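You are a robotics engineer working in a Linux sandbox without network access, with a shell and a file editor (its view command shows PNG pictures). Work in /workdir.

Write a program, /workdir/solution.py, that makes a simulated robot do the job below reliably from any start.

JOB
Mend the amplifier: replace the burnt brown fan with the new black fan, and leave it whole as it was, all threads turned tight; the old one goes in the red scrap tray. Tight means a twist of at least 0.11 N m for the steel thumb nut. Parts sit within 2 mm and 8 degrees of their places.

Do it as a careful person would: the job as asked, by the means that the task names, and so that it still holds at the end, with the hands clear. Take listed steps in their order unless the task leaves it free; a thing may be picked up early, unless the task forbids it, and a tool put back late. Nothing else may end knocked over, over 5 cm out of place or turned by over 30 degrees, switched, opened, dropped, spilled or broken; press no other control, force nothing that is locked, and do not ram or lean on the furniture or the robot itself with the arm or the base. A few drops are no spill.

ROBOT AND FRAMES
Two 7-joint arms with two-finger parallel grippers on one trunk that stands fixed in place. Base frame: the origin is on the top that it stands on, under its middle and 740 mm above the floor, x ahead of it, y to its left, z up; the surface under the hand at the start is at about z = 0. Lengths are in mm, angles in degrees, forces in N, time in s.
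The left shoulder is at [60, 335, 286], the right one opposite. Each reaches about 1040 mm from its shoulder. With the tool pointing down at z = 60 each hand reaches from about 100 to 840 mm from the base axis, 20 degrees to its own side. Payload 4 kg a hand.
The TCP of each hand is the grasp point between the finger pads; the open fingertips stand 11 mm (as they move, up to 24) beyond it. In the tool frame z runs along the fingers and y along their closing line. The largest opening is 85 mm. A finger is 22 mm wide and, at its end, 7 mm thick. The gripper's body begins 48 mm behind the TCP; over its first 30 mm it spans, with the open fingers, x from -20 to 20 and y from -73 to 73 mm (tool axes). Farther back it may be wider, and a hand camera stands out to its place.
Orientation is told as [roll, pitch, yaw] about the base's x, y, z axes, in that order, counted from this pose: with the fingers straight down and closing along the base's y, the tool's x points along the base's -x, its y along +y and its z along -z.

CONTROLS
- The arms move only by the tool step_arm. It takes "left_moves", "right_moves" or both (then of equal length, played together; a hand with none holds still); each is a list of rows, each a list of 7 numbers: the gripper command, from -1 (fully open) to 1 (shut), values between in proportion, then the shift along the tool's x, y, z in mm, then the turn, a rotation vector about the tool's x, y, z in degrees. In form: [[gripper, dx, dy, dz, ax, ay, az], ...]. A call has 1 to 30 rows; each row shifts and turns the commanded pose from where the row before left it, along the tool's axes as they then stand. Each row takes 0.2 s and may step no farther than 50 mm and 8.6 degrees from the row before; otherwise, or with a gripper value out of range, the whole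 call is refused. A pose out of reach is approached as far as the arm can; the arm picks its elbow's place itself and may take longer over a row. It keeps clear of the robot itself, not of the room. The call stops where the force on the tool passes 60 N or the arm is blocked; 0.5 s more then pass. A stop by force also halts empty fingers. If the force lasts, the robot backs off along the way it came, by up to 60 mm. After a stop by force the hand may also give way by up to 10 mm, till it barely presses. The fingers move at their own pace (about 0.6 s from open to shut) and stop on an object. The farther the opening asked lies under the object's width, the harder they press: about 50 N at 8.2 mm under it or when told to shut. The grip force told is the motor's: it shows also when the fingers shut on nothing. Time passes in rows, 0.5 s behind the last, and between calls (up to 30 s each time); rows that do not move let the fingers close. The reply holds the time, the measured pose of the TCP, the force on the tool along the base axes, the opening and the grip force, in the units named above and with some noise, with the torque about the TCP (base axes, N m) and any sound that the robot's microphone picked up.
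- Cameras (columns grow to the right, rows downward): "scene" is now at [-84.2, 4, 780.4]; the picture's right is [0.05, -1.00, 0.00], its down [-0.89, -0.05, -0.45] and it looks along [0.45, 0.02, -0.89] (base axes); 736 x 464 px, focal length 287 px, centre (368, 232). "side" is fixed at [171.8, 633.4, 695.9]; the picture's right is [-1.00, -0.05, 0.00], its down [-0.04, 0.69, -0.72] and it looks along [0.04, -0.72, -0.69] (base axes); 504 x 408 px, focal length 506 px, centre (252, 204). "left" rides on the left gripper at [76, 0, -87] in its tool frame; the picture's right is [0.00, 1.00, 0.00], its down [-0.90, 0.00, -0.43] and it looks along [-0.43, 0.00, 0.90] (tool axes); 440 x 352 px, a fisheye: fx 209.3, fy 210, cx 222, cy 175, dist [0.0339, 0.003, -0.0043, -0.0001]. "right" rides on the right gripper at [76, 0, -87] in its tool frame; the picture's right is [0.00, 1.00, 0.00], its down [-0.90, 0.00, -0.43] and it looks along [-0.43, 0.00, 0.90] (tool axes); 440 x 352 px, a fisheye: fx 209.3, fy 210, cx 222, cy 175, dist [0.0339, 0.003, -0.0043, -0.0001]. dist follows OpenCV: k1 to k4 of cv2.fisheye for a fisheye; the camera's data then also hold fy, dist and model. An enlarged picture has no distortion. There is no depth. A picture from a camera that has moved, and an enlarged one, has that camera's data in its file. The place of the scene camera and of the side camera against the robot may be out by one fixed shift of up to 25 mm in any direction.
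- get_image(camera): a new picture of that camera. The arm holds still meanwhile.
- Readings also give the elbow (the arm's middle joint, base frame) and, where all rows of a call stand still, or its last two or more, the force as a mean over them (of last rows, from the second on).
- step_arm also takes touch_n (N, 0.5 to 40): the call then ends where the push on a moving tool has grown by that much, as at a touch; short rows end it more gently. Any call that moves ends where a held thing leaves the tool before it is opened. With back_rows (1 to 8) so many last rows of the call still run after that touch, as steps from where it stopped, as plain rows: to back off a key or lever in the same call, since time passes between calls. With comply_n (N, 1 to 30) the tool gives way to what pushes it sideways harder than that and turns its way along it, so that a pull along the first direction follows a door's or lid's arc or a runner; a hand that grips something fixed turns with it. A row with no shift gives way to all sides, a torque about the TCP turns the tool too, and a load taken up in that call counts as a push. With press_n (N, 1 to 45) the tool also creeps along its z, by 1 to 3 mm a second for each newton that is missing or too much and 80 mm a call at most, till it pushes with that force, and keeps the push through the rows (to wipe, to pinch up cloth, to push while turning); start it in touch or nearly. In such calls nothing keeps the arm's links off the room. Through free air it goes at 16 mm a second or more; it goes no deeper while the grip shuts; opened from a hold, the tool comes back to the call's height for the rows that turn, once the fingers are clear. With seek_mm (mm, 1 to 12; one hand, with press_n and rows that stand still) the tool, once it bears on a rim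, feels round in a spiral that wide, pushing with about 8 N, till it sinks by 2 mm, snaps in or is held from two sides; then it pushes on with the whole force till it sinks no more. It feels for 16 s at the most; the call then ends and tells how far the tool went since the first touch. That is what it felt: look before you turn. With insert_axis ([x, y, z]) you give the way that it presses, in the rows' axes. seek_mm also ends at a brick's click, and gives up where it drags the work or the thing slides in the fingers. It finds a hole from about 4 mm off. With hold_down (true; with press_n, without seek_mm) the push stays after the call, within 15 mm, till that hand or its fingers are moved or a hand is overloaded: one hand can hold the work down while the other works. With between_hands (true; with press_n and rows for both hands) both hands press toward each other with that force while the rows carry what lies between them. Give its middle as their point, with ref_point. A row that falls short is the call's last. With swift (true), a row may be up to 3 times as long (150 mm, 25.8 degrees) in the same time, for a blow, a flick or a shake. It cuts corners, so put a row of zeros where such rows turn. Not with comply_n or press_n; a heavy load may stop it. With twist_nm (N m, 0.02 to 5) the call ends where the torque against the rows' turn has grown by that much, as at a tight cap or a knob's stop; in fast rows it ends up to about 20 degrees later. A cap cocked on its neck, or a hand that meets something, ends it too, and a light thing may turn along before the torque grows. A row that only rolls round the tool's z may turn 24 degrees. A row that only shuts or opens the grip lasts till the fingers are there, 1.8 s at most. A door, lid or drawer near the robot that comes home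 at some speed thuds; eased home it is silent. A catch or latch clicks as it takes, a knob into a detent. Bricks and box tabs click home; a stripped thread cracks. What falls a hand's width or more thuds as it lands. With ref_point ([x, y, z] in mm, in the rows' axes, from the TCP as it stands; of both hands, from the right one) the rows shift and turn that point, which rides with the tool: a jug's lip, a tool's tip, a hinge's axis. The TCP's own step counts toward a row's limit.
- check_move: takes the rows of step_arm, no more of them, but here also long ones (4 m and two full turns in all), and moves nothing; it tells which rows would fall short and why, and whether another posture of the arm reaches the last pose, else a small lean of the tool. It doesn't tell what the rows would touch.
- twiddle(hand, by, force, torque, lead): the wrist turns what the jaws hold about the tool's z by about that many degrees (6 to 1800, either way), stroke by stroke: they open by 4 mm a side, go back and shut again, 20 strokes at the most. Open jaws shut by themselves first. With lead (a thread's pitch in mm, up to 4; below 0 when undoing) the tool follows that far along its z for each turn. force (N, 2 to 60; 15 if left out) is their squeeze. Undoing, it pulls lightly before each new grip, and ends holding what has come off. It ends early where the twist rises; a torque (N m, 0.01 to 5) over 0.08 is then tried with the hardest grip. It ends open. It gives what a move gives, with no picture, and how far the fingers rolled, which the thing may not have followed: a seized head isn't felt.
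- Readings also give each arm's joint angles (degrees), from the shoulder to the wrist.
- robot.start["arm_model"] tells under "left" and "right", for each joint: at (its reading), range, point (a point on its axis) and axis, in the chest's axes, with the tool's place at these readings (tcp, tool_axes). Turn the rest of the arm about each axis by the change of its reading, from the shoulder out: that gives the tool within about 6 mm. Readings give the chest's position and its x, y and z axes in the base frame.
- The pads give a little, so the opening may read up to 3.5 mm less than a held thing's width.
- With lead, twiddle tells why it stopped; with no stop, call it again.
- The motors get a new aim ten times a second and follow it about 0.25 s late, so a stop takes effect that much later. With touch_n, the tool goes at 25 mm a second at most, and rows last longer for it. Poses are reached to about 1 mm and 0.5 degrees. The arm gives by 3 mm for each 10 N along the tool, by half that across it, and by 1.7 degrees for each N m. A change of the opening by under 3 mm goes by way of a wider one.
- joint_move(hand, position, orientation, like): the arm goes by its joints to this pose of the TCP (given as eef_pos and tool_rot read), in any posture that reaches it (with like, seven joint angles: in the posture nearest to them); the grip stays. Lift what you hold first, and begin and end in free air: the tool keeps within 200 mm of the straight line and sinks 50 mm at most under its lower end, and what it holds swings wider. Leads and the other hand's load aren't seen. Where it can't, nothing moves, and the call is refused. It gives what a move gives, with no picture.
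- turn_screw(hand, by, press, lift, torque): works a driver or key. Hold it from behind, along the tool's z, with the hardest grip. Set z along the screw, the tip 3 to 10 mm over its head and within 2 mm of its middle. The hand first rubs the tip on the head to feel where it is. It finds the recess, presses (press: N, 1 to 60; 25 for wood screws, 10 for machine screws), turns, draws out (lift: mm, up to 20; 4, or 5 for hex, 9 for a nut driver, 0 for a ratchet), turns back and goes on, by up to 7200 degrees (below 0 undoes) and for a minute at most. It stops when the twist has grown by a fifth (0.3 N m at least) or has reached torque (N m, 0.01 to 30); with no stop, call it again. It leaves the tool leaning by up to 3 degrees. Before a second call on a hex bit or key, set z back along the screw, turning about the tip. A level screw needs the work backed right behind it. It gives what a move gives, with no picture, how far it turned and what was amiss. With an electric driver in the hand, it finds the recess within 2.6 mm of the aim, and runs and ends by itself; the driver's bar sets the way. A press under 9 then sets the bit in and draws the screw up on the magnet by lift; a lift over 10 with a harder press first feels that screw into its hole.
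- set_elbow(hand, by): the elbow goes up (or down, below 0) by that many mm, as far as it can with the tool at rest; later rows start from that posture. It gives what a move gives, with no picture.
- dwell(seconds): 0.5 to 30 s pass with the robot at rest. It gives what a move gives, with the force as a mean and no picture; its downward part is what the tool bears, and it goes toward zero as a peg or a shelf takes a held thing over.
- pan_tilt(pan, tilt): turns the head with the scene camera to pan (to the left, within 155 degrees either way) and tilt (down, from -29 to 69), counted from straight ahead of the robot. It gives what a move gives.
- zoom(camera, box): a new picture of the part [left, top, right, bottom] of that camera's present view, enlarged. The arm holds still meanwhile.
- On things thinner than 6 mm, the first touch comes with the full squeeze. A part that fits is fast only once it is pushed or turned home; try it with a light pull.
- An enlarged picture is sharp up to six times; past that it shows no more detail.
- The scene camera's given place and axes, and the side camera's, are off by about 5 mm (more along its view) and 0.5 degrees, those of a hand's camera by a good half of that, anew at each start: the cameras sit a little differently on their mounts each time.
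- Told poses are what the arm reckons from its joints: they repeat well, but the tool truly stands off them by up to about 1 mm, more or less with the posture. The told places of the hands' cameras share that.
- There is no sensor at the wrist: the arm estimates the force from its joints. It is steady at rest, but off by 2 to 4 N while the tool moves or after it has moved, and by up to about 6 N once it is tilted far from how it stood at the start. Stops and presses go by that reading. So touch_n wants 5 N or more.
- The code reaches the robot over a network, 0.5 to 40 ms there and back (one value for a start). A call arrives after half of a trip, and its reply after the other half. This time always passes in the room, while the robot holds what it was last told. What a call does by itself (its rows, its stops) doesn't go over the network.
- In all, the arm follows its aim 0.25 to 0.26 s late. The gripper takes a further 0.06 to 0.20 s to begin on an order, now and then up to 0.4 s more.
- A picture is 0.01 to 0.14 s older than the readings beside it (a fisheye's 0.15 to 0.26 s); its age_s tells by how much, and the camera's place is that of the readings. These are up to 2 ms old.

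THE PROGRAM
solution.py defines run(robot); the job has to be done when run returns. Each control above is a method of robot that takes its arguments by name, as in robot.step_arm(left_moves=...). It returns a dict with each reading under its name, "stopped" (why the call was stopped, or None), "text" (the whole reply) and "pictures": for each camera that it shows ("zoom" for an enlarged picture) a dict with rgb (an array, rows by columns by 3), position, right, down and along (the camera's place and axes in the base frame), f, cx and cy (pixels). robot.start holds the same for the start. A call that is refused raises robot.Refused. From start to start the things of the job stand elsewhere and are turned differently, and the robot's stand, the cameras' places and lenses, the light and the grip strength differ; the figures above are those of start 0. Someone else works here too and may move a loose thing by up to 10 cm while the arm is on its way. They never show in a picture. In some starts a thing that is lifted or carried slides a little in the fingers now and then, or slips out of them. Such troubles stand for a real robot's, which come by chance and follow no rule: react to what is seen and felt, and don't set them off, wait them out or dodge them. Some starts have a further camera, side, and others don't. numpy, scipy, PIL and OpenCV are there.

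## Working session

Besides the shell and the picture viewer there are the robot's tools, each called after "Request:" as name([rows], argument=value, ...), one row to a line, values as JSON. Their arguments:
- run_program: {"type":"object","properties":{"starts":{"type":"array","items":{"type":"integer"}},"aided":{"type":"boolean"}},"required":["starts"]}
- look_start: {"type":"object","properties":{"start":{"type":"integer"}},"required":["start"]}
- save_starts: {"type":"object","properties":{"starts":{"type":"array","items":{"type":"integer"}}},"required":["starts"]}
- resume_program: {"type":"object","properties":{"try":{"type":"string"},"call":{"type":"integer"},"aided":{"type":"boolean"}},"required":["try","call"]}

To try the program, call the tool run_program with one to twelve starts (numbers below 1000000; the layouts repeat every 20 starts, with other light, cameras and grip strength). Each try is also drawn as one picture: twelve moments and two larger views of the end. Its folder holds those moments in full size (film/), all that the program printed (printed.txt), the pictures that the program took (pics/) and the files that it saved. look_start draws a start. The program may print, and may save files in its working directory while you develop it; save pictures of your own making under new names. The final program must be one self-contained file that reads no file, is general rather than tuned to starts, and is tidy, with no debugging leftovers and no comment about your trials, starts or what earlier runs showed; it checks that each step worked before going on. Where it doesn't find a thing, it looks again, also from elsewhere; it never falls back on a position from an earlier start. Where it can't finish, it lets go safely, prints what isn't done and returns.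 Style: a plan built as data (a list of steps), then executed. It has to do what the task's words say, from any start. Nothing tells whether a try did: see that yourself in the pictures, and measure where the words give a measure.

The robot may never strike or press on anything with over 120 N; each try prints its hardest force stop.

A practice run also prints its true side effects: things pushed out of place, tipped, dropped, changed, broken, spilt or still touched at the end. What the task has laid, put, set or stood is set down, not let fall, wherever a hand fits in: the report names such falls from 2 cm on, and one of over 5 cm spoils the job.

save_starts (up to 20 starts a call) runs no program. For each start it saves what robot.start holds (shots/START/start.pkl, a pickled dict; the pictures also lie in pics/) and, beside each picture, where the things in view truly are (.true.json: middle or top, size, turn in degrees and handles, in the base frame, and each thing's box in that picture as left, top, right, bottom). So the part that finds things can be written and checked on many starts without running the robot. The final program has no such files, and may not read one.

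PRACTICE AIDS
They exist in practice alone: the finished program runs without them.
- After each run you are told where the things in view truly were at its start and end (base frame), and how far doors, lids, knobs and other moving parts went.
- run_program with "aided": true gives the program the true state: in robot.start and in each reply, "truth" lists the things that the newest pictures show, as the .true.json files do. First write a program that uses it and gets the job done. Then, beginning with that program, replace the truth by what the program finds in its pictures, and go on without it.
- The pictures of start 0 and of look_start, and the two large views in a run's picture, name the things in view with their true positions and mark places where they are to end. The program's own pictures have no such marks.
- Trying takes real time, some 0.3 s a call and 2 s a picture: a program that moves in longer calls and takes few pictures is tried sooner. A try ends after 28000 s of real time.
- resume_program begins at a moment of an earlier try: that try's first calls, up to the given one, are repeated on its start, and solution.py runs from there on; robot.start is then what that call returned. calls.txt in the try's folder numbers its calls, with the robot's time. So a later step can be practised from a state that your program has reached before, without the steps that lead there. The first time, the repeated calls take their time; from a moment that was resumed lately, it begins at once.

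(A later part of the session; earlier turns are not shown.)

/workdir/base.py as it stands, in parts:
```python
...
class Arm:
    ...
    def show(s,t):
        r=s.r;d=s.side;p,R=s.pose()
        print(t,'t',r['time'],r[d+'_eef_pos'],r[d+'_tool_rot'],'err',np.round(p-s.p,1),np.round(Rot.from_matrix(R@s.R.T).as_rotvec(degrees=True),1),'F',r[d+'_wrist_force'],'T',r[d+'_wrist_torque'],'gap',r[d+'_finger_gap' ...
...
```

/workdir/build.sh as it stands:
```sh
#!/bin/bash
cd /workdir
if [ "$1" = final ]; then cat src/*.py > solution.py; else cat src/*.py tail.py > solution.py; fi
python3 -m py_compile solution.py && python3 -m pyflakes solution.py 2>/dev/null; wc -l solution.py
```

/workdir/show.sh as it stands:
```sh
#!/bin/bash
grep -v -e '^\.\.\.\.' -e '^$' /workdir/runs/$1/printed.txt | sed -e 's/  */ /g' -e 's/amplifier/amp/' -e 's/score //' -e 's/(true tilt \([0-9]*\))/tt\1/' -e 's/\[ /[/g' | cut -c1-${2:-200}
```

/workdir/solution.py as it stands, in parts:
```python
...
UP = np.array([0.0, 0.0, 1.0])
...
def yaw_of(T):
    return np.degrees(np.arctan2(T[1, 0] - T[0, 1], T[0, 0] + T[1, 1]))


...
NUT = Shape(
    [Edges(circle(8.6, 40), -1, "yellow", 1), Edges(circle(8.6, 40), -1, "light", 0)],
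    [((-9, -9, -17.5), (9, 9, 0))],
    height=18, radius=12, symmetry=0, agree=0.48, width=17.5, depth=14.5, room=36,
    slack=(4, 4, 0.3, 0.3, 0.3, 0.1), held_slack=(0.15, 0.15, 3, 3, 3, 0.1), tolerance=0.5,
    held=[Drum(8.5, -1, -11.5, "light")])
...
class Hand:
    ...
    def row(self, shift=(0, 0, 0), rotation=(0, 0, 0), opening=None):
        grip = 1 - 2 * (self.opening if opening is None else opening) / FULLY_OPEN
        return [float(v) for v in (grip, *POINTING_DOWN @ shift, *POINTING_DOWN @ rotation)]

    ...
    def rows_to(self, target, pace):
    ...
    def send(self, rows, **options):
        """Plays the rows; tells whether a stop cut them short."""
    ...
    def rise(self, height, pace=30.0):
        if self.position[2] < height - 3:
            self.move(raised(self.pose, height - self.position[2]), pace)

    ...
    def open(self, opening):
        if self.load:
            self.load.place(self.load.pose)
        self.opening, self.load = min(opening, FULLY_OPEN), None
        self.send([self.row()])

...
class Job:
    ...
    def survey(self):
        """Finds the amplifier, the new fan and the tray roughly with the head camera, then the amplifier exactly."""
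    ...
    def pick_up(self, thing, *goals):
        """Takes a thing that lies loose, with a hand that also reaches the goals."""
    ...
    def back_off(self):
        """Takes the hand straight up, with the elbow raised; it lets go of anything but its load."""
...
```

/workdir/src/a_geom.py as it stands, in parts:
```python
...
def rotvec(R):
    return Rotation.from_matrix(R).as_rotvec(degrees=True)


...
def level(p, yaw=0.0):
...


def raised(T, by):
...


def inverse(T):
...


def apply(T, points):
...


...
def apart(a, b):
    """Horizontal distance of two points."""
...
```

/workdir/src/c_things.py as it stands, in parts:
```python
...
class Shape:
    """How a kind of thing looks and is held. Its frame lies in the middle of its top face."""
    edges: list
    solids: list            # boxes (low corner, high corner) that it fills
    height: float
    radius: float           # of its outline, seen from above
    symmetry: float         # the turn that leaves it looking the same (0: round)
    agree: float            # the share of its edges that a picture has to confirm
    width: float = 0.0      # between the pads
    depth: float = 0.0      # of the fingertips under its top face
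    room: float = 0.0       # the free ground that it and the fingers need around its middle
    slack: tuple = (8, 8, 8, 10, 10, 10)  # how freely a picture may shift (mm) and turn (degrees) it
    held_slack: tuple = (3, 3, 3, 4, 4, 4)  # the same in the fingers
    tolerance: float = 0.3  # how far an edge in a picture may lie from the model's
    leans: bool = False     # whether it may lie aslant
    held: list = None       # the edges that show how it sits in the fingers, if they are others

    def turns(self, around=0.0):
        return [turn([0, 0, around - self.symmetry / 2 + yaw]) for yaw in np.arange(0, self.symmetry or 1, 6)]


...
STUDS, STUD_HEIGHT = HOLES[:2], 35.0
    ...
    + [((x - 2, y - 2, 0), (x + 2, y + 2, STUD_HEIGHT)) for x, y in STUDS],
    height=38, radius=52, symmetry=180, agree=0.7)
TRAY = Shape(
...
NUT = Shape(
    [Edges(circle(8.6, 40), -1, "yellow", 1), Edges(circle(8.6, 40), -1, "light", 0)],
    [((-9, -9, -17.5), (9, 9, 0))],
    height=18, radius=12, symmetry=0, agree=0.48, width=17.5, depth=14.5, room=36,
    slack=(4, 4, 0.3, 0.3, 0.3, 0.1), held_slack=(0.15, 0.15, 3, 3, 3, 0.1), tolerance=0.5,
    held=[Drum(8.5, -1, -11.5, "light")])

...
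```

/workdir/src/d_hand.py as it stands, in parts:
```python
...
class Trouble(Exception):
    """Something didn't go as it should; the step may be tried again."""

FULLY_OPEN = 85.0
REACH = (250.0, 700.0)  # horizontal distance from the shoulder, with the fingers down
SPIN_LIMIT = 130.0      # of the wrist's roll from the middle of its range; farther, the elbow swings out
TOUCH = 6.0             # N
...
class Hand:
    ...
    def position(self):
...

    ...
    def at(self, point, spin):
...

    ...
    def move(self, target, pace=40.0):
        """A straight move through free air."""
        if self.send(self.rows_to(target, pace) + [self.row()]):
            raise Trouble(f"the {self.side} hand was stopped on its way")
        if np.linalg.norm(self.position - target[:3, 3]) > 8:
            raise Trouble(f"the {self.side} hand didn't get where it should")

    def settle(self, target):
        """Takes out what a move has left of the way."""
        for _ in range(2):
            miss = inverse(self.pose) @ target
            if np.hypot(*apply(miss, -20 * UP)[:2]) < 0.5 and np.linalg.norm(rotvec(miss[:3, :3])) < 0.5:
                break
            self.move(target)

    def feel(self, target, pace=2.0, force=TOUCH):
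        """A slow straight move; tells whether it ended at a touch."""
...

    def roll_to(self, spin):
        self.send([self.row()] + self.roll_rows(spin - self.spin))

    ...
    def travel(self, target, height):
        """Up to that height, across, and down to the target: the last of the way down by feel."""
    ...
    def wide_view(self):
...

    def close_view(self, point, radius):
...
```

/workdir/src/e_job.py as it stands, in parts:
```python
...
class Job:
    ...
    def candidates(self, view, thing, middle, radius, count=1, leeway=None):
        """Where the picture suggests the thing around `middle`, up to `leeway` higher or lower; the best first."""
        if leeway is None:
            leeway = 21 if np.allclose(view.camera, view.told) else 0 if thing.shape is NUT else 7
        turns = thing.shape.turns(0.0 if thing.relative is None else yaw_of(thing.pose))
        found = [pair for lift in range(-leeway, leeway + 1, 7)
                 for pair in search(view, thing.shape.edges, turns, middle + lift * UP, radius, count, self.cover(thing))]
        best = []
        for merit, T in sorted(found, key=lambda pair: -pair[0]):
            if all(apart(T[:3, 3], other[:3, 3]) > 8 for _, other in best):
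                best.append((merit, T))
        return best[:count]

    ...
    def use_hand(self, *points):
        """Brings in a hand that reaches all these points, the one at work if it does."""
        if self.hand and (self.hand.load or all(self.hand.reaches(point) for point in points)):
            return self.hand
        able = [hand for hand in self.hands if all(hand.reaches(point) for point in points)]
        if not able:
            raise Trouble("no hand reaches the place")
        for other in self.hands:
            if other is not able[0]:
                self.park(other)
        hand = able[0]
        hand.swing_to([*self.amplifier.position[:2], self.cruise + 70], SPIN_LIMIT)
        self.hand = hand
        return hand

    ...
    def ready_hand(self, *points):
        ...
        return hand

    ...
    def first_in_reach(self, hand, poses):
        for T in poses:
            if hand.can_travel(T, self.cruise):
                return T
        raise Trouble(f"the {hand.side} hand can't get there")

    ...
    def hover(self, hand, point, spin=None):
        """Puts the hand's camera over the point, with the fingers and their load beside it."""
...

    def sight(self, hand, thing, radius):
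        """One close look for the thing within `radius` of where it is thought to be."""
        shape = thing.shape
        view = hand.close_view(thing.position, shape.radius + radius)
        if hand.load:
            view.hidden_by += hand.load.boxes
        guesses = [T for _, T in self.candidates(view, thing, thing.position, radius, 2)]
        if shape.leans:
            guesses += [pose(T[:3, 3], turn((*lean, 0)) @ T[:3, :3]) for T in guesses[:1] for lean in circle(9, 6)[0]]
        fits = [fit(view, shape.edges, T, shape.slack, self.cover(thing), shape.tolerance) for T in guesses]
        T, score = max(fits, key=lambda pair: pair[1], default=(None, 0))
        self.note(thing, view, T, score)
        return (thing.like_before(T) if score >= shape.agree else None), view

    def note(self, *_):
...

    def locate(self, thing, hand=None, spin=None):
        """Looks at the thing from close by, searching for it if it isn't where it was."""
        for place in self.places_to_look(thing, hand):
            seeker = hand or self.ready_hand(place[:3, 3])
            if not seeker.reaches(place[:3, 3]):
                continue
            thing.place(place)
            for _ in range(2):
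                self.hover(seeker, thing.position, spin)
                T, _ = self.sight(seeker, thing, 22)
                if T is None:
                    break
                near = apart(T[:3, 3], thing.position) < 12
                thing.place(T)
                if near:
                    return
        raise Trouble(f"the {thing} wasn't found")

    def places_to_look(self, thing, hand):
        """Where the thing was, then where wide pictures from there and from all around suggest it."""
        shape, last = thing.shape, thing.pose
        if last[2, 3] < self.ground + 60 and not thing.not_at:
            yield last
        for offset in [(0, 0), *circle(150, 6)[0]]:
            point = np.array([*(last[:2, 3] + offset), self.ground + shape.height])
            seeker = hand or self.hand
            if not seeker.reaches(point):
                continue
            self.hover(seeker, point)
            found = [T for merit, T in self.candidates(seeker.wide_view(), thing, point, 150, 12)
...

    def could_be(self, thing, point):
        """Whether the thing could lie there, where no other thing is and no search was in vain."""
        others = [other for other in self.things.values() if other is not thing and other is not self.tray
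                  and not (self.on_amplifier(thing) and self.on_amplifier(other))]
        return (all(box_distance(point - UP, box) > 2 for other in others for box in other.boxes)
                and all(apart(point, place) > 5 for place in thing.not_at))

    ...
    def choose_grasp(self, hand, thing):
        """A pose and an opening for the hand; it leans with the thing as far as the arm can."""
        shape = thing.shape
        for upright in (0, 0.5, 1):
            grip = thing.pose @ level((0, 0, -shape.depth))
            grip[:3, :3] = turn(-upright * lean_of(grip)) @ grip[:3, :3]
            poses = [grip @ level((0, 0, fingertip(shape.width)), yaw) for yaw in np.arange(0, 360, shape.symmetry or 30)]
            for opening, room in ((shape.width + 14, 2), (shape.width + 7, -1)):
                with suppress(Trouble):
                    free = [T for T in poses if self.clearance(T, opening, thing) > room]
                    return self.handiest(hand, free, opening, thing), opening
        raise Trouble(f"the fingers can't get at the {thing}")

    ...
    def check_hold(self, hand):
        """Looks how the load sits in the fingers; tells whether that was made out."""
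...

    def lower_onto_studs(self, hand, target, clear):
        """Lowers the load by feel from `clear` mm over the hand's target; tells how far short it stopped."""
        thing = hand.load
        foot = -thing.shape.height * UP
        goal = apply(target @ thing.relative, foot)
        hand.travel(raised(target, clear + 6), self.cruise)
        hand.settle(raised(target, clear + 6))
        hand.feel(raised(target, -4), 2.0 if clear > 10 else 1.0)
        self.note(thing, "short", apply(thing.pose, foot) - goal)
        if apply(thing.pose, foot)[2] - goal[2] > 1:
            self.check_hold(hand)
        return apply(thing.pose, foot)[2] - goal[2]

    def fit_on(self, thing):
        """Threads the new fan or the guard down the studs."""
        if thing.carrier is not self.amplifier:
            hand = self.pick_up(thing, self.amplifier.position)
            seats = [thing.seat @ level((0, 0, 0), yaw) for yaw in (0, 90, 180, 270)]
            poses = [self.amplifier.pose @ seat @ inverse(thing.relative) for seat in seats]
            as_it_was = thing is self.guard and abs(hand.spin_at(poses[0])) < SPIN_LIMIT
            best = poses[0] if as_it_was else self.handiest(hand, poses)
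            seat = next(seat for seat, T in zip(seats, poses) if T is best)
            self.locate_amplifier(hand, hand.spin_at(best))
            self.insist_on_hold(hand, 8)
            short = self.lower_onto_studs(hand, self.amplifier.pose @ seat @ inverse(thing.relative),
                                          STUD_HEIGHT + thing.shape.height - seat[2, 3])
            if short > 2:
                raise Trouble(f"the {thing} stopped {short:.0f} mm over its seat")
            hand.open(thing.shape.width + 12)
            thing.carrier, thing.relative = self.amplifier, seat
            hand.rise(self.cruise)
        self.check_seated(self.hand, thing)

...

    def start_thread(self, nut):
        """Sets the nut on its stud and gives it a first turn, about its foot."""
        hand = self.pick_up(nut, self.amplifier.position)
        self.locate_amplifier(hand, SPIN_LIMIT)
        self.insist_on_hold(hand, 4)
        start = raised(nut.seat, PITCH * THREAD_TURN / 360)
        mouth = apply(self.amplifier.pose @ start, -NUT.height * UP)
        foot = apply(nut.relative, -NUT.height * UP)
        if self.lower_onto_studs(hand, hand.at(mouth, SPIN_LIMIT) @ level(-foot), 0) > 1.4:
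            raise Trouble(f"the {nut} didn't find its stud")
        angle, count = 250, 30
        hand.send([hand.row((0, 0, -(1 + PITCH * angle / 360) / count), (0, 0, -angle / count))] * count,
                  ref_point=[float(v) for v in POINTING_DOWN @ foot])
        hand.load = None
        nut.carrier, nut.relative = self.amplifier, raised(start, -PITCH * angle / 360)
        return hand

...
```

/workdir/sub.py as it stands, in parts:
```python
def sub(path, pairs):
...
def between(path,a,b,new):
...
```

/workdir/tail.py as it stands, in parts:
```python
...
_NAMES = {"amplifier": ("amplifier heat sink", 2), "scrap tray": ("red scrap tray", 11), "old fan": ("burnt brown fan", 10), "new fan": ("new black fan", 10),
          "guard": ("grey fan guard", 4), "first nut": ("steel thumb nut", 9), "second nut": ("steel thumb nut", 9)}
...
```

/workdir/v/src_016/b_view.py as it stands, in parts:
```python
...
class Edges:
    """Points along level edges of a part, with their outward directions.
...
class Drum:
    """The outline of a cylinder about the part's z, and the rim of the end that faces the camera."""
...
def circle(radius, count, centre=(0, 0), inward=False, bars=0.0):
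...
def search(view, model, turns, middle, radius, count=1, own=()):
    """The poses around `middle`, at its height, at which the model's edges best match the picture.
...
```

```bash
cd /workdir; cat > /tmp/ed.py <<'E'
import sys; sys.path.insert(0,'/workdir')
from sub import sub, between
J='/workdir/src/e_job.py'; H='/workdir/src/d_hand.py'; T='/workdir/src/c_things.py'
sub(T,[('''    held: list = None       # the edges that show how it sits in the fingers, if they are others
''','''    held: list = None       # the edges that show how it sits in the fingers, if they are others
    hints: tuple = ()       # further edges that help to find it, but don't always show
'''),
('[Edges(circle(8.6, 40), -1, "yellow", 1), Edges(circle(8.6, 40), -1, "light", 0)],','[Edges(circle(8.3, 40), -1, "light", 0)],'),
('agree=0.48','agree=0.7'),
('held=[Drum(8.5, -1, -11.5, "light")])','held=[Drum(8.5, -1, -11.5, "light")], hints=(Edges(circle(8.6, 40), -1, "yellow", 1),))')])
sub(H,[('''

FULLY_OPEN =''','''

class OutOfReach(Trouble):
    """The arm can't get to a place; nothing has moved."""


FULLY_OPEN ='''),
('''        if np.linalg.norm(self.position - target[:3, 3]) > 8:
''','''        miss = inverse(self.pose) @ target
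        if np.linalg.norm(miss[:3, 3]) > 8 or np.linalg.norm(rotvec(miss[:3, :3])) > 6:
'''),
('''    def roll_to(self, spin):''','''    def touch_down(self, target, clear, pace):
        """From `clear` mm right over the target down by feel; tells the height of the touch."""
        self.settle(raised(target, clear))
        if not self.feel(raised(target, -4), pace):
            raise Trouble(f"the {self.load} found nothing to stand on")
        return self.position[2]

    def roll_to(self, spin):'''),
])
sub(J,[('''        found = [pair for lift in range(-leeway, leeway + 1, 7)
                 for pair in search(view, thing.shape.edges, turns,''','''        model = [*thing.shape.edges, *thing.shape.hints]
        found = [pair for lift in range(-leeway, leeway + 1, 7)
                 for pair in search(view, model, turns,'''),
('raise Trouble("no hand reaches the place")','raise OutOfReach("no hand reaches the place")'),
('''raise Trouble(f"the {hand.side} hand can't get there")''','''raise OutOfReach(f"the {hand.side} hand can't get there")'''),
('with suppress(Trouble):','with suppress(OutOfReach):'),
('''    def sight(self, hand, thing, radius):
        """One close look for the thing within `radius` of where it is thought to be."""
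        shape = thing.shape
        view = hand.close_view(thing.position, shape.radius + radius)
''','''    def sight(self, hand, thing, radius, place=None):
        """One close look for the thing within `radius` of the place, or of where it is thought to be."""
        shape, place = thing.shape, thing.position if place is None else place
        view = hand.close_view(place, shape.radius + radius)
'''),
('self.candidates(view, thing, thing.position, radius, 2)','self.candidates(view, thing, place, radius, 2)'),
])
between(J,'    def locate(self','    def could_be(self','''    def locate(self, thing, hand=None, spin=None):
        """Looks at the thing from close by, searching for it if it isn't where it was."""
        for place in self.places_to_look(thing, hand):
            with suppress(OutOfReach):
                seeker = hand or self.ready_hand(place)
                for _ in range(2):
                    self.hover(seeker, place, spin)
                    T, _ = self.sight(seeker, thing, 22, place)
                    if T is None:
                        break
                    if apart(T[:3, 3], place) < 12:
                        return thing.place(T)
                    place = T[:3, 3]
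        raise Trouble(f"the {thing} wasn't found")

    def places_to_look(self, thing, hand):
        """Where the thing was, then where wide pictures from there and from all around suggest it."""
        last = thing.position
        if last[2] < self.ground + 60 and not thing.not_at:
            yield last
        for offset in [(0, 0), *circle(150, 6)[0]]:
            point = np.array([*(last[:2] + offset), self.ground + thing.shape.height])
            with suppress(OutOfReach):
                seeker = hand or self.hand
                self.hover(seeker, point)
                found = self.candidates(seeker.wide_view(), thing, point, 150, 12)
                yield from [T[:3, 3] for merit, T in found if merit > 0.2 and self.could_be(thing, T[:3, 3])][:3]

''')
between(J,'    def lower_onto_studs(self','    def fit_on(self','')
sub(J,[('''            short = self.lower_onto_studs(hand, self.amplifier.pose @ seat @ inverse(thing.relative),
                                          STUD_HEIGHT + thing.shape.height - seat[2, 3])
            if short > 2:
''','''            goal = self.amplifier.pose @ seat
            target, clear = goal @ inverse(thing.relative), STUD_HEIGHT + thing.shape.height - seat[2, 3] + 6
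            hand.travel(raised(target, clear), self.cruise)
            if hand.touch_down(target, clear, 2.0) > target[2, 3] + 1.5:
                self.check_hold(hand)
            short = thing.position[2] - goal[2, 3]
            self.note(thing, "short", thing.position - goal[:3, 3])
            if short > 2.5:
'''),
('''        if self.lower_onto_studs(hand, hand.at(mouth, SPIN_LIMIT) @ level(-foot), 0) > 1.4:
            raise Trouble(f"the {nut} didn't find its stud")
''','''        self.find_stud(hand, hand.at(mouth, SPIN_LIMIT) @ level(-foot))
'''),
('''    def start_thread(self, nut):''','''    def find_stud(self, hand, target):
        """Rests the nut's rim on the stud's tip, then feels for the place where it sinks lower than that."""
        beside = target @ level((0, 4, 0))
        hand.travel(raised(beside, 9), self.cruise)
        tip = hand.touch_down(beside, 9, 1.5)
        for offset in [(0, 0), *circle(1.0, 5)[0]]:
            hand.move(raised(hand.pose, 3))
            sunk = tip - hand.touch_down(target @ level((*offset, 0)), tip + 3 - target[2, 3], 1.0)
            self.note(hand.load, "sunk", np.r_[sunk, tip - target[2, 3], apply(inverse(target), hand.position)[:2]])
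            if sunk > 1.2:
                return
            if sunk < -1.2:
                break
        raise Trouble(f"the {hand.load} didn't find its stud")

    def start_thread(self, nut):'''),
])
E
python3 /tmp/ed.py && ./build.sh; grep -n "" runs/019_start14/calls.txt | sed -n '66,76p'; ./show.sh 019_start14 | sed -n '/undo the first nut/,/undo the second/p'
```

```text
1404 solution.py
66:66 142.4 s check_move
67:67 146.4 s step_arm
68:68 147.7 s step_arm
69:69 147.7 s zoom
70:70 149.4 s step_arm
71:71 150.5 s step_arm
72:72 150.6 s zoom
73:73 151.8 s step_arm
74:74 152.7 s step_arm
75:75 154.6 s step_arm
76:76 159.5 s step_arm
== undo the first nut #24 39s
 #27 40s amp 1.00 at [328.81 20.35 44.8 ] yaw 0.2 tilt 0.5 ERR [-0.21 0.36 -0.2 ] yaw 0.2 tt0
 #30 43s amp 0.97 at [328.69 20.1 43.88] yaw 0.0 tilt 0.4 ERR [-0.31 0.12 -1.12] yaw 0.0 tt0
 settle 2: [0.64 0.02 0.4 ] [0. 0.2 0.14] -> [-0.09 -0.07 -0.19] [0. 0.2 0.14] j [94.6, 67.2, 95.0, 105.6, -66.9, 88.6, -69.3]
 #52 129s amp 1.00 at [330. 19.72 44.42] yaw -0.3 tilt 0.3 ERR [0.01 0.72 -0.58] yaw -0.3 tt0
 #54 130s first nut HELD 0.94 at [349.19 0.12 118.86] yaw -0.7 tilt 0.3 inhand [-0.01 0.02 -10.84] [0.33 -0.03] ERR [1.2 0.17 -2.14] yaw 5.3 tt0
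 #65 142s first nut 0.71 at [325.03 140.31 23.06] yaw -0.7 tilt 0.0 ERR [0.03 0.31 -1.94] yaw 5.3 tt0
== undo the second nut #65 142s
```

```bash
cd /workdir; cat > x2.py <<'E'
def _drop(job, thing, pace, k):
    hand=job.hand; R=job.robot
    hand.rise(job.cruise)
    a=job.amplifier.position
    side={'first nut':1,'second nut':-1,'guard':1,'old fan':1}[thing.name]
    p0=np.array([a[0]+{'first nut':30,'second nut':60,'guard':-50,'old fan':50}[thing.name],a[1]+side*(105 if 'nut' in thing.name else 170),job.cruise])
    d=np.array([1,0.2*k,0])*(-1)**k
    hand.travel(hand.at(p0-d*pace*2.5,20*k),job.cruise)
    rows=hand.rows_to(level(d*pace*5)@hand.pose,pace)
    hand.opening=thing.shape.width+12; load=hand.load; hand.load=None
    for r in rows[1:]: r[0]=hand.row()[0]
    hand.send(rows); hand.send([hand.row()]*10); hand.open(85)
    thing.place(level([*p0[:2],job.ground+thing.shape.height],yaw_of(thing.pose)))
    r=R.get_image(camera='scene')
    t=min((t for t in r['truth'] if t['name']==_NAMES[thing.name][0]),key=lambda t:np.linalg.norm(np.array(t['centre'])-thing.position))
    print('DROP',thing,'pace',pace,'from',p0,'->',t)
    if t['tilt']>20:
        for spin in (-100,0,100):
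            job.hover(hand,np.array(t['centre']),spin); v=hand.close_view(np.array(t['centre']),thing.shape.radius+22)
            job.note(thing,v,None,0.0); hand.wide_view()
        thing.place(level(t['centre'])); return False
    thing.place(level(np.array(t['centre'])+UP*thing.shape.height/2,yaw_of(thing.pose)))
    return True
def _exp(robot):
    job=Job(robot); job.survey()
    for thing,pace,n in ((job.nuts[0],30,4),(job.nuts[1],14,4),(job.guard,30,3),(job.old_fan,30,3)):
        try:
            (job.unscrew if thing.shape is NUT else job.lift_off)(thing)
            for k in range(n):
                if not _drop(job,thing,pace,k): break
                if k<n-1: job.pick_up(thing)
        except Trouble as e: print('TROUBLE',e); job.back_off()
_run=_exp
E
cat src/*.py tail.py x2.py > solution.py
```

```text
(no output)
```

Request:
run_program(starts=[14,3,8], aided=true)

```text
start 14: the program ran to its end; ended at 516 s after 331 calls; force stops 0; side effects: amp burnt fan was dropped, not set down; picture: runs/020_start14/film.png
truly, at the start (base frame, mm): new black fan middle [384.0, 245.0, 17.0], turned -36.0 degrees; grey fan guard middle [329.0, 20.0, 69.0], turned -90.0 degrees; steel thumb nut middle [309.0, 40.0, 82.0], turned -90.0 degrees; steel thumb nut middle [349.0, 0.0, 82.0], turned -90.0 degrees; burnt brown fan middle [329.0, 20.0, 55.0], turned -90.0 degrees; red scrap tray top [319.0, -195.0, 14.0], turned -90.0 degrees; red scrap tray middle [319.0, -194.0, 21.0], turned -90.0 degrees; red trackball ball middle [601.0, 334.0, 24.0], turned 12.0 degrees; grey t-shirt middle [614.0, -448.0, 54.0], its own corners (two of the hem, then the upper outer ends) [[697.0, -487.0, 2.0], [673.0, -469.0, 2.0], [703.0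, -400.0, 26.0], [692.0, -407.0, 1.0]], the middle of its top edge [584.0, -438.0, 88.0], 10% lying open; small white dish middle [601.0, 334.0, 10.0], turned 12.0 degrees; amplifier heat sink middle [329.0, 20.0, 43.0], turned -90.0 degrees; folded teal t-shirt middle [330.0, -453.0, 29.0], turned -179.0 degrees; teal t-shirt middle [328.0, 518.0, 44.0], its own corners (two of the hem, then the upper outer ends) [[235.0, 510.0, 3.0], [339.0, 536.0, 2.0], [248.0, 392.0, 12.0], [260.0, 577.0, 1.0]], the middle of its top edge [438.0, 486.0, 4.0], 12% lying open; folded teal t-shirt middle [334.0, -459.0, 9.0], turned 179.0 degrees; beige work board middle [363.0, 53.0, 6.0], turned -89.0 degrees
truly, at the end (base frame, mm): new black fan middle [384.0, 245.0, 17.0], turned -37.0 degrees; grey fan guard middle [254.0, 179.0, 11.0], turned -67.0 degrees; steel thumb nut middle [166.0, -111.0, 9.0], turned -162.0 degrees; steel thumb nut middle [407.0, 155.0, 16.0], turned -50.0 degrees; burnt brown fan middle [358.0, 180.0, 17.0], turned -76.0 degrees; red scrap tray top [319.0, -194.0, 14.0], turned -90.0 degrees; red trackball ball middle [601.0, 334.0, 24.0], turned 12.0 degrees; small white dish middle [601.0, 334.0, 10.0], turned 12.0 degrees; beige work board middle [364.0, 53.0, 6.0], turned -89.0 degrees; amplifier heat sink middle [329.0, 19.0, 43.0], turned -90.0 degrees; teal t-shirt middle [328.0, 518.0, 44.0], its own corners (two of the hem, then the upper outer ends) [[235.0, 510.0, 3.0], [339.0, 536.0, 2.0], [248.0, 392.0, 12.0], [260.0, 577.0, 1.0]], the middle of its top edge [438.0, 486.0, 4.0], 12% lying open; red scrap tray middle [319.0, -194.0, 21.0], turned -90.0 degrees
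#322 502s old fan score 0.99 at [417.29 194.3   35.69] yaw -19.6 tilt 20.5 ERR [-0.57  0.34 -0.68] yaw 1.4 (true tilt 20)
     settle 0: [-0.38 -0.24  0.71] [-0.03 -0.17  0.13] -> [-0.38 -0.24  0.71] [-0.03 -0.17  0.13] j [58.7, 62.5, 33.6, 59.1, -50.9, 76.8, 48.4]
  #328 513s step_arm: heard: thud
DROP old fan pace 30 from [379.37 189.47 129.8 ] -> {'name': 'burnt brown fan', 'centre': [358.0, 180.0, 17.0], 'size': [50.0, 50.0, 20.0], 'yaw': -76.0, 'tilt': 0, 'foot_top_z': [7.0, 27.0]}
cpu 21

start 3: the program ran to its end; ended at 521 s after 326 calls; force stops 0; side effects: none; picture: runs/020_start3/film.png
truly, at the start (base frame, mm): new black fan middle [380.0, 213.0, 17.0], turned 39.0 degrees; grey fan guard middle [329.0, 20.0, 69.0], turned -90.0 degrees; steel thumb nut middle [309.0, 40.0, 82.0], turned -90.0 degrees; steel thumb nut middle [349.0, 0.0, 82.0], turned -90.0 degrees; burnt brown fan middle [329.0, 20.0, 55.0], turned -90.0 degrees; red scrap tray top [319.0, -195.0, 13.0], turned -90.0 degrees; red scrap tray middle [319.0, -194.0, 20.0], turned -90.0 degrees; beige work board middle [381.0, 46.0, 6.0], turned -88.0 degrees; amplifier heat sink middle [329.0, 20.0, 43.0], turned -90.0 degrees; red trackball ball middle [611.0, 331.0, 24.0], turned -3.0 degrees; small white dish middle [611.0, 331.0, 10.0], turned -3.0 degrees; folded teal t-shirt middle [330.0, -453.0, 29.0], turned -179.0 degrees; teal t-shirt middle [329.0, 518.0, 44.0], its own corners (two of the hem, then the upper outer ends) [[235.0, 510.0, 3.0], [339.0, 536.0, 2.0], [248.0, 392.0, 12.0], [260.0, 577.0, 1.0]], the middle of its top edge [438.0, 486.0, 4.0], 12% lying open; folded teal t-shirt middle [334.0, -459.0, 9.0], turned 179.0 degrees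; grey t-shirt middle [614.0, -449.0, 54.0], its own corners (two of the hem, then the upper outer ends) [[697.0, -487.0, 2.0], [672.0, -470.0, 2.0], [703.0, -400.0, 26.0], [692.0, -407.0, 1.0]], the middle of its top edge [584.0, -439.0, 88.0], 10% lying open
truly, at the end (base frame, mm): new black fan middle [381.0, 213.0, 17.0], turned 39.0 degrees; grey fan guard middle [235.0, 171.0, 4.0], turned -67.0 degrees; steel thumb nut middle [431.0, -80.0, 16.0], turned -54.0 degrees; steel thumb nut middle [390.0, 146.0, 16.0], turned -69.0 degrees; burnt brown fan middle [349.0, 183.0, 28.0], turned -141.0 degrees; red scrap tray top [319.0, -194.0, 13.0], turned -90.0 degrees; beige work board middle [381.0, 46.0, 6.0], turned -88.0 degrees; amplifier heat sink middle [328.0, 18.0, 43.0], turned -89.0 degrees; red trackball ball middle [611.0, 331.0, 24.0], turned -3.0 degrees; teal t-shirt middle [329.0, 518.0, 44.0], its own corners (two of the hem, then the upper outer ends) [[235.0, 510.0, 3.0], [339.0, 536.0, 2.0], [248.0, 392.0, 12.0], [260.0, 577.0, 1.0]], the middle of its top edge [438.0, 486.0, 4.0], 12% lying open; small white dish middle [611.0, 331.0, 10.0], turned -3.0 degrees; red scrap tray middle [319.0, -194.0, 20.0], turned -90.0 degrees
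.24 -0.4   0.21] [-0.1  -0.2  -0.11] j [26.1, 40.7, -40.1, 104.3, 34.6, 47.7, 8.1]
  #305 502s amplifier score 0.98 at [328.7   18.46  44.76] yaw 1.4 tilt 1.0 ERR [ 0.7   0.43 -0.24] yaw 0.4 (true tilt 0)
DROP old fan pace 30 from [378.99 188.83 130.11] -> {'name': 'burnt brown fan', 'centre': [349.0, 183.0, 28.0], 'size': [50.0, 50.0, 20.0], 'yaw': -141.0, 'tilt': 30, 'foot_top_z': [7.0, 49.0]}
  #315 514s old fan score 0.00
  #320 518s old fan score 0.00
  #325 521s old fan score 0.00
cpu 20

start 8: the program ran to its end; ended at 464 s after 281 calls; force stops 0; side effects: amp burnt fan was dropped, not set down; picture: runs/020_start8/film.png
truly, at the start (base frame, mm): new black fan middle [234.0, 146.0, 17.0], turned -69.0 degrees; grey fan guard middle [329.0, 70.0, 69.0], turned -90.0 degrees; steel thumb nut middle [309.0, 90.0, 82.0], turned -90.0 degrees; steel thumb nut middle [349.0, 50.0, 82.0], turned -90.0 degrees; burnt brown fan middle [329.0, 70.0, 55.0], turned -90.0 degrees; red scrap tray top [319.0, -145.0, 14.0], turned -90.0 degrees; red trackball ball middle [612.0, 415.0, 24.0], turned -15.0 degrees; small white dish middle [612.0, 415.0, 10.0], turned -15.0 degrees; red scrap tray middle [319.0, -145.0, 21.0], turned -90.0 degrees; teal t-shirt middle [329.0, 568.0, 44.0], its own corners (two of the hem, then the upper outer ends) [[235.0, 560.0, 3.0], [339.0, 586.0, 2.0], [248.0, 442.0, 12.0], [260.0, 627.0, 1.0]], the middle of its top edge [438.0, 536.0, 4.0], 12% lying open; amplifier heat sink middle [329.0, 70.0, 43.0], turned -90.0 degrees; beige work board middle [323.0, 98.0, 6.0], turned -101.0 degrees; folded teal t-shirt middle [330.0, -403.0, 29.0], turned -179.0 degrees
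truly, at the end (base frame, mm): new black fan middle [234.0, 147.0, 17.0], turned -69.0 degrees; grey fan guard middle [248.0, 226.0, 11.0], turned -65.0 degrees; steel thumb nut middle [399.0, -30.0, 16.0], turned -112.0 degrees; steel thumb nut middle [315.0, 151.0, 16.0], turned -32.0 degrees; burnt brown fan middle [358.0, 229.0, 17.0], turned -74.0 degrees; red scrap tray top [319.0, -145.0, 14.0], turned -90.0 degrees; red trackball ball middle [612.0, 415.0, 24.0], turned -15.0 degrees; small white dish middle [612.0, 415.0, 10.0], turned -15.0 degrees; beige work board middle [323.0, 98.0, 6.0], turned -101.0 degrees; amplifier heat sink middle [329.0, 70.0, 43.0], turned -90.0 degrees; teal t-shirt middle [329.0, 568.0, 44.0], its own corners (two of the hem, then the upper outer ends) [[235.0, 560.0, 3.0], [339.0, 586.0, 2.0], [248.0, 442.0, 12.0], [260.0, 627.0, 1.0]], the middle of its top edge [438.0, 536.0, 4.0], 12% lying open
  #270 448s old fan score 1.00 at [414.03 249.52  26.28] yaw -12.7 tilt 0.3 ERR [-0.    0.5  -0.72] yaw 0.3 (true tilt 0)
     settle 2: [-0.48 -0.07 -0.1 ] [ 0.17  0.23 -0.02] -> [-0.44 -0.26 -0.41] [ 0.17 -0.17  0.08] j [43.0, 74.9, -59.7, 43.2, 57.2, 81.5, -2.4]
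  #278 461s step_arm: heard: thud
DROP old fan pace 30 from [378.51 240.57 129.51] -> {'name': 'burnt brown fan', 'centre': [358.0, 229.0, 17.0], 'size': [50.0, 50.0, 20.0], 'yaw': -74.0, 'tilt': 0, 'foot_top_z': [7.0, 27.0]}
cpu 20
```

```bash
cd /workdir; for s in 14 3 8; do echo $s; ./show.sh 020_start$s 260 | grep -e DROP -e TROUB | sed -e "s/{'name.*'centre'://" -e "s/'size.*'yaw'/yaw/" | cut -c1-150; done; python3 t6.py '020*'
```

```text
14
DROP first nut pace 30 from [359. 124.89 129.8 ] ->  [340.0, 126.0, 16.0], yaw: -43.0, 'tilt': 0, 'foot_top_z': [7.0, 25.0]}
DROP first nut pace 30 from [359. 124.89 129.8 ] ->  [353.0, 124.0, 16.0], yaw: 64.0, 'tilt': 0, 'foot_top_z': [7.0, 25.0]}
DROP first nut pace 30 from [359. 124.89 129.8 ] ->  [322.0, 111.0, 16.0], yaw: 169.0, 'tilt': 0, 'foot_top_z': [7.0, 25.0]}
DROP first nut pace 30 from [359. 124.89 129.8 ] ->  [406.0, 155.0, 16.0], yaw: -50.0, 'tilt': 90, 'foot_top_z': [3.0, 28.0]}
DROP second nut pace 14 from [390.08 -85.64 129.8 ] ->  [378.0, -87.0, 16.0], yaw: -62.0, 'tilt': 0, 'foot_top_z': [7.0, 25.0]}
DROP second nut pace 14 from [390.08 -85.64 129.8 ] ->  [166.0, -111.0, 9.0], yaw: -162.0, 'tilt': 90, 'foot_top_z': [-2.0, 19.0]}
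DROP guard pace 30 from [279.23 189.5 129.8 ] ->  [257.0, 193.0, 11.0], yaw: -104.0, 'tilt': 0, 'foot_top_z': [7.0, 15.0]}
DROP guard pace 30 from [279.23 189.5 129.8 ] ->  [311.0, 195.0, 11.0], yaw: -100.0, 'tilt': 0, 'foot_top_z': [7.0, 15.0]}
DROP guard pace 30 from [279.23 189.5 129.8 ] ->  [254.0, 179.0, 11.0], yaw: -67.0, 'tilt': 0, 'foot_top_z': [7.0, 15.0]}
DROP old fan pace 30 from [379.37 189.47 129.8 ] ->  [352.0, 188.0, 17.0], yaw: -117.0, 'tilt': 0, 'foot_top_z': [7.0, 27.0]}
DROP old fan pace 30 from [379.37 189.47 129.8 ] ->  [415.0, 196.0, 27.0], yaw: -111.0, 'tilt': 20, 'foot_top_z': [7.0, 47.0]}
DROP old fan pace 30 from [379.37 189.47 129.8 ] ->  [358.0, 180.0, 17.0], yaw: -76.0, 'tilt': 0, 'foot_top_z': [7.0, 27.0]}
3
DROP first nut pace 30 from [359.54 125.13 130.11] ->  [325.0, 127.0, 16.0], yaw: -44.0, 'tilt': 0, 'foot_top_z': [7.0, 25.0]}
DROP first nut pace 30 from [359.54 125.13 130.11] ->  [392.0, 135.0, 16.0], yaw: 81.0, 'tilt': 0, 'foot_top_z': [7.0, 25.0]}
DROP first nut pace 30 from [359.54 125.13 130.11] ->  [361.0, 125.0, 16.0], yaw: -150.0, 'tilt': 0, 'foot_top_z': [7.0, 25.0]}
DROP first nut pace 30 from [359.54 125.13 130.11] ->  [390.0, 146.0, 16.0], yaw: -69.0, 'tilt': 0, 'foot_top_z': [7.0, 25.0]}
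DROP second nut pace 14 from [389.24 -86.76 130.11] ->  [374.0, -87.0, 16.0], yaw: -67.0, 'tilt': 0, 'foot_top_z': [7.0, 25.0]}
DROP second nut pace 14 from [389.24 -86.76 130.11] ->  [405.0, -83.0, 16.0], yaw: -4.0, 'tilt': 0, 'foot_top_z': [7.0, 25.0]}
DROP second nut pace 14 from [389.24 -86.76 130.11] ->  [380.0, -91.0, 16.0], yaw: 119.0, 'tilt': 0, 'foot_top_z': [7.0, 25.0]}
DROP second nut pace 14 from [389.24 -86.76 130.11] ->  [431.0, -80.0, 16.0], yaw: -54.0, 'tilt': 180, 'foot_top_z': [7.0, 25.0]}
DROP guard pace 30 from [278.73 188.31 130.11] ->  [248.0, 189.0, 8.0], yaw: -107.0, 'tilt': 8, 'foot_top_z': [0.0, 17.0]}
DROP guard pace 30 from [278.73 188.31 130.11] ->  [292.0, 191.0, 11.0], yaw: -102.0, 'tilt': 0, 'foot_top_z': [7.0, 15.0]}
DROP guard pace 30 from [278.73 188.31 130.11] ->  [235.0, 171.0, 4.0], yaw: -67.0, 'tilt': 0, 'foot_top_z': [0.0, 8.0]}
DROP old fan pace 30 from [378.99 188.83 130.11] ->  [349.0, 183.0, 28.0], yaw: -141.0, 'tilt': 30, 'foot_top_z': [7.0, 49.0]}
8
DROP first nut pace 30 from [358.7 175.43 129.51] ->  [315.0, 151.0, 16.0], yaw: -32.0, 'tilt': 180, 'foot_top_z': [7.0, 25.0]}
DROP second nut pace 14 from [389.1 -35.71 129.51] ->  [371.0, -37.0, 16.0], yaw: -49.0, 'tilt': 0, 'foot_top_z': [7.0, 25.0]}
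DROP second nut pace 14 from [389.1 -35.71 129.51] ->  [401.0, -33.0, 16.0], yaw: 27.0, 'tilt': 0, 'foot_top_z': [7.0, 25.0]}
DROP second nut pace 14 from [389.1 -35.71 129.51] ->  [372.0, -43.0, 16.0], yaw: 141.0, 'tilt': 0, 'foot_top_z': [7.0, 25.0]}
DROP second nut pace 14 from [389.1 -35.71 129.51] ->  [399.0, -30.0, 16.0], yaw: -112.0, 'tilt': 0, 'foot_top_z': [7.0, 25.0]}
DROP guard pace 30 from [279. 240.39 129.51] ->  [256.0, 242.0, 11.0], yaw: -104.0, 'tilt': 0, 'foot_top_z': [7.0, 15.0]}
DROP guard pace 30 from [279. 240.39 129.51] ->  [314.0, 249.0, 11.0], yaw: -96.0, 'tilt': 0, 'foot_top_z': [7.0, 15.0]}
DROP guard pace 30 from [279. 240.39 129.51] ->  [248.0, 226.0, 11.0], yaw: -65.0, 'tilt': 0, 'foot_top_z': [7.0, 15.0]}
DROP old fan pace 30 from [378.51 240.57 129.51] ->  [350.0, 238.0, 17.0], yaw: -113.0, 'tilt': 0, 'foot_top_z': [7.0, 27.0]}
DROP old fan pace 30 from [378.51 240.57 129.51] ->  [414.0, 249.0, 17.0], yaw: -103.0, 'tilt': 0, 'foot_top_z': [7.0, 27.0]}
DROP old fan pace 30 from [378.51 240.57 129.51] ->  [358.0, 229.0, 17.0], yaw: -74.0, 'tilt': 0, 'foot_top_z': [7.0, 27.0]}
26
```

View /workdir/v/nuts.png

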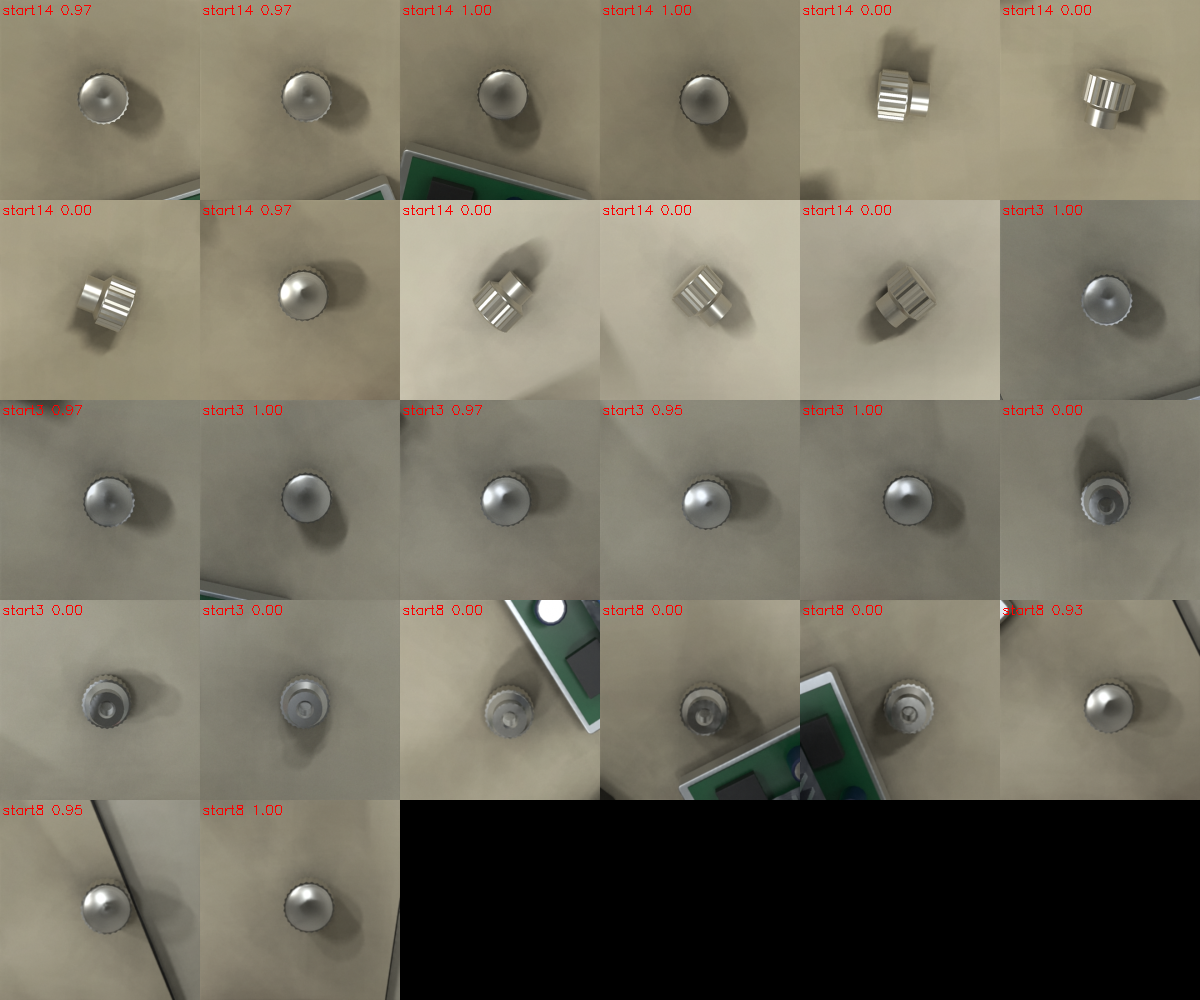

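```bash
cd /workdir; ./build.sh; cat > sum.sh <<'E'
#!/bin/bash
for d in /workdir/runs/$1_*; do n=$(basename $d); echo "## $n $(grep -c . $d/calls.txt) calls $(tail -1 $d/calls.txt | cut -d' ' -f2)s: $(grep -h -e 'is mended' -e 'Not done' -e Error $d/printed.txt | cut -c1-100)"
./show.sh $n 170 | grep -e '^Trying' -e '^Getting' -e 'left the tool' -e 'heard' ${2:+-e "$2"} | head -${3:-8}; done
E
chmod +x sum.sh
```

```text
1404 solution.py
```

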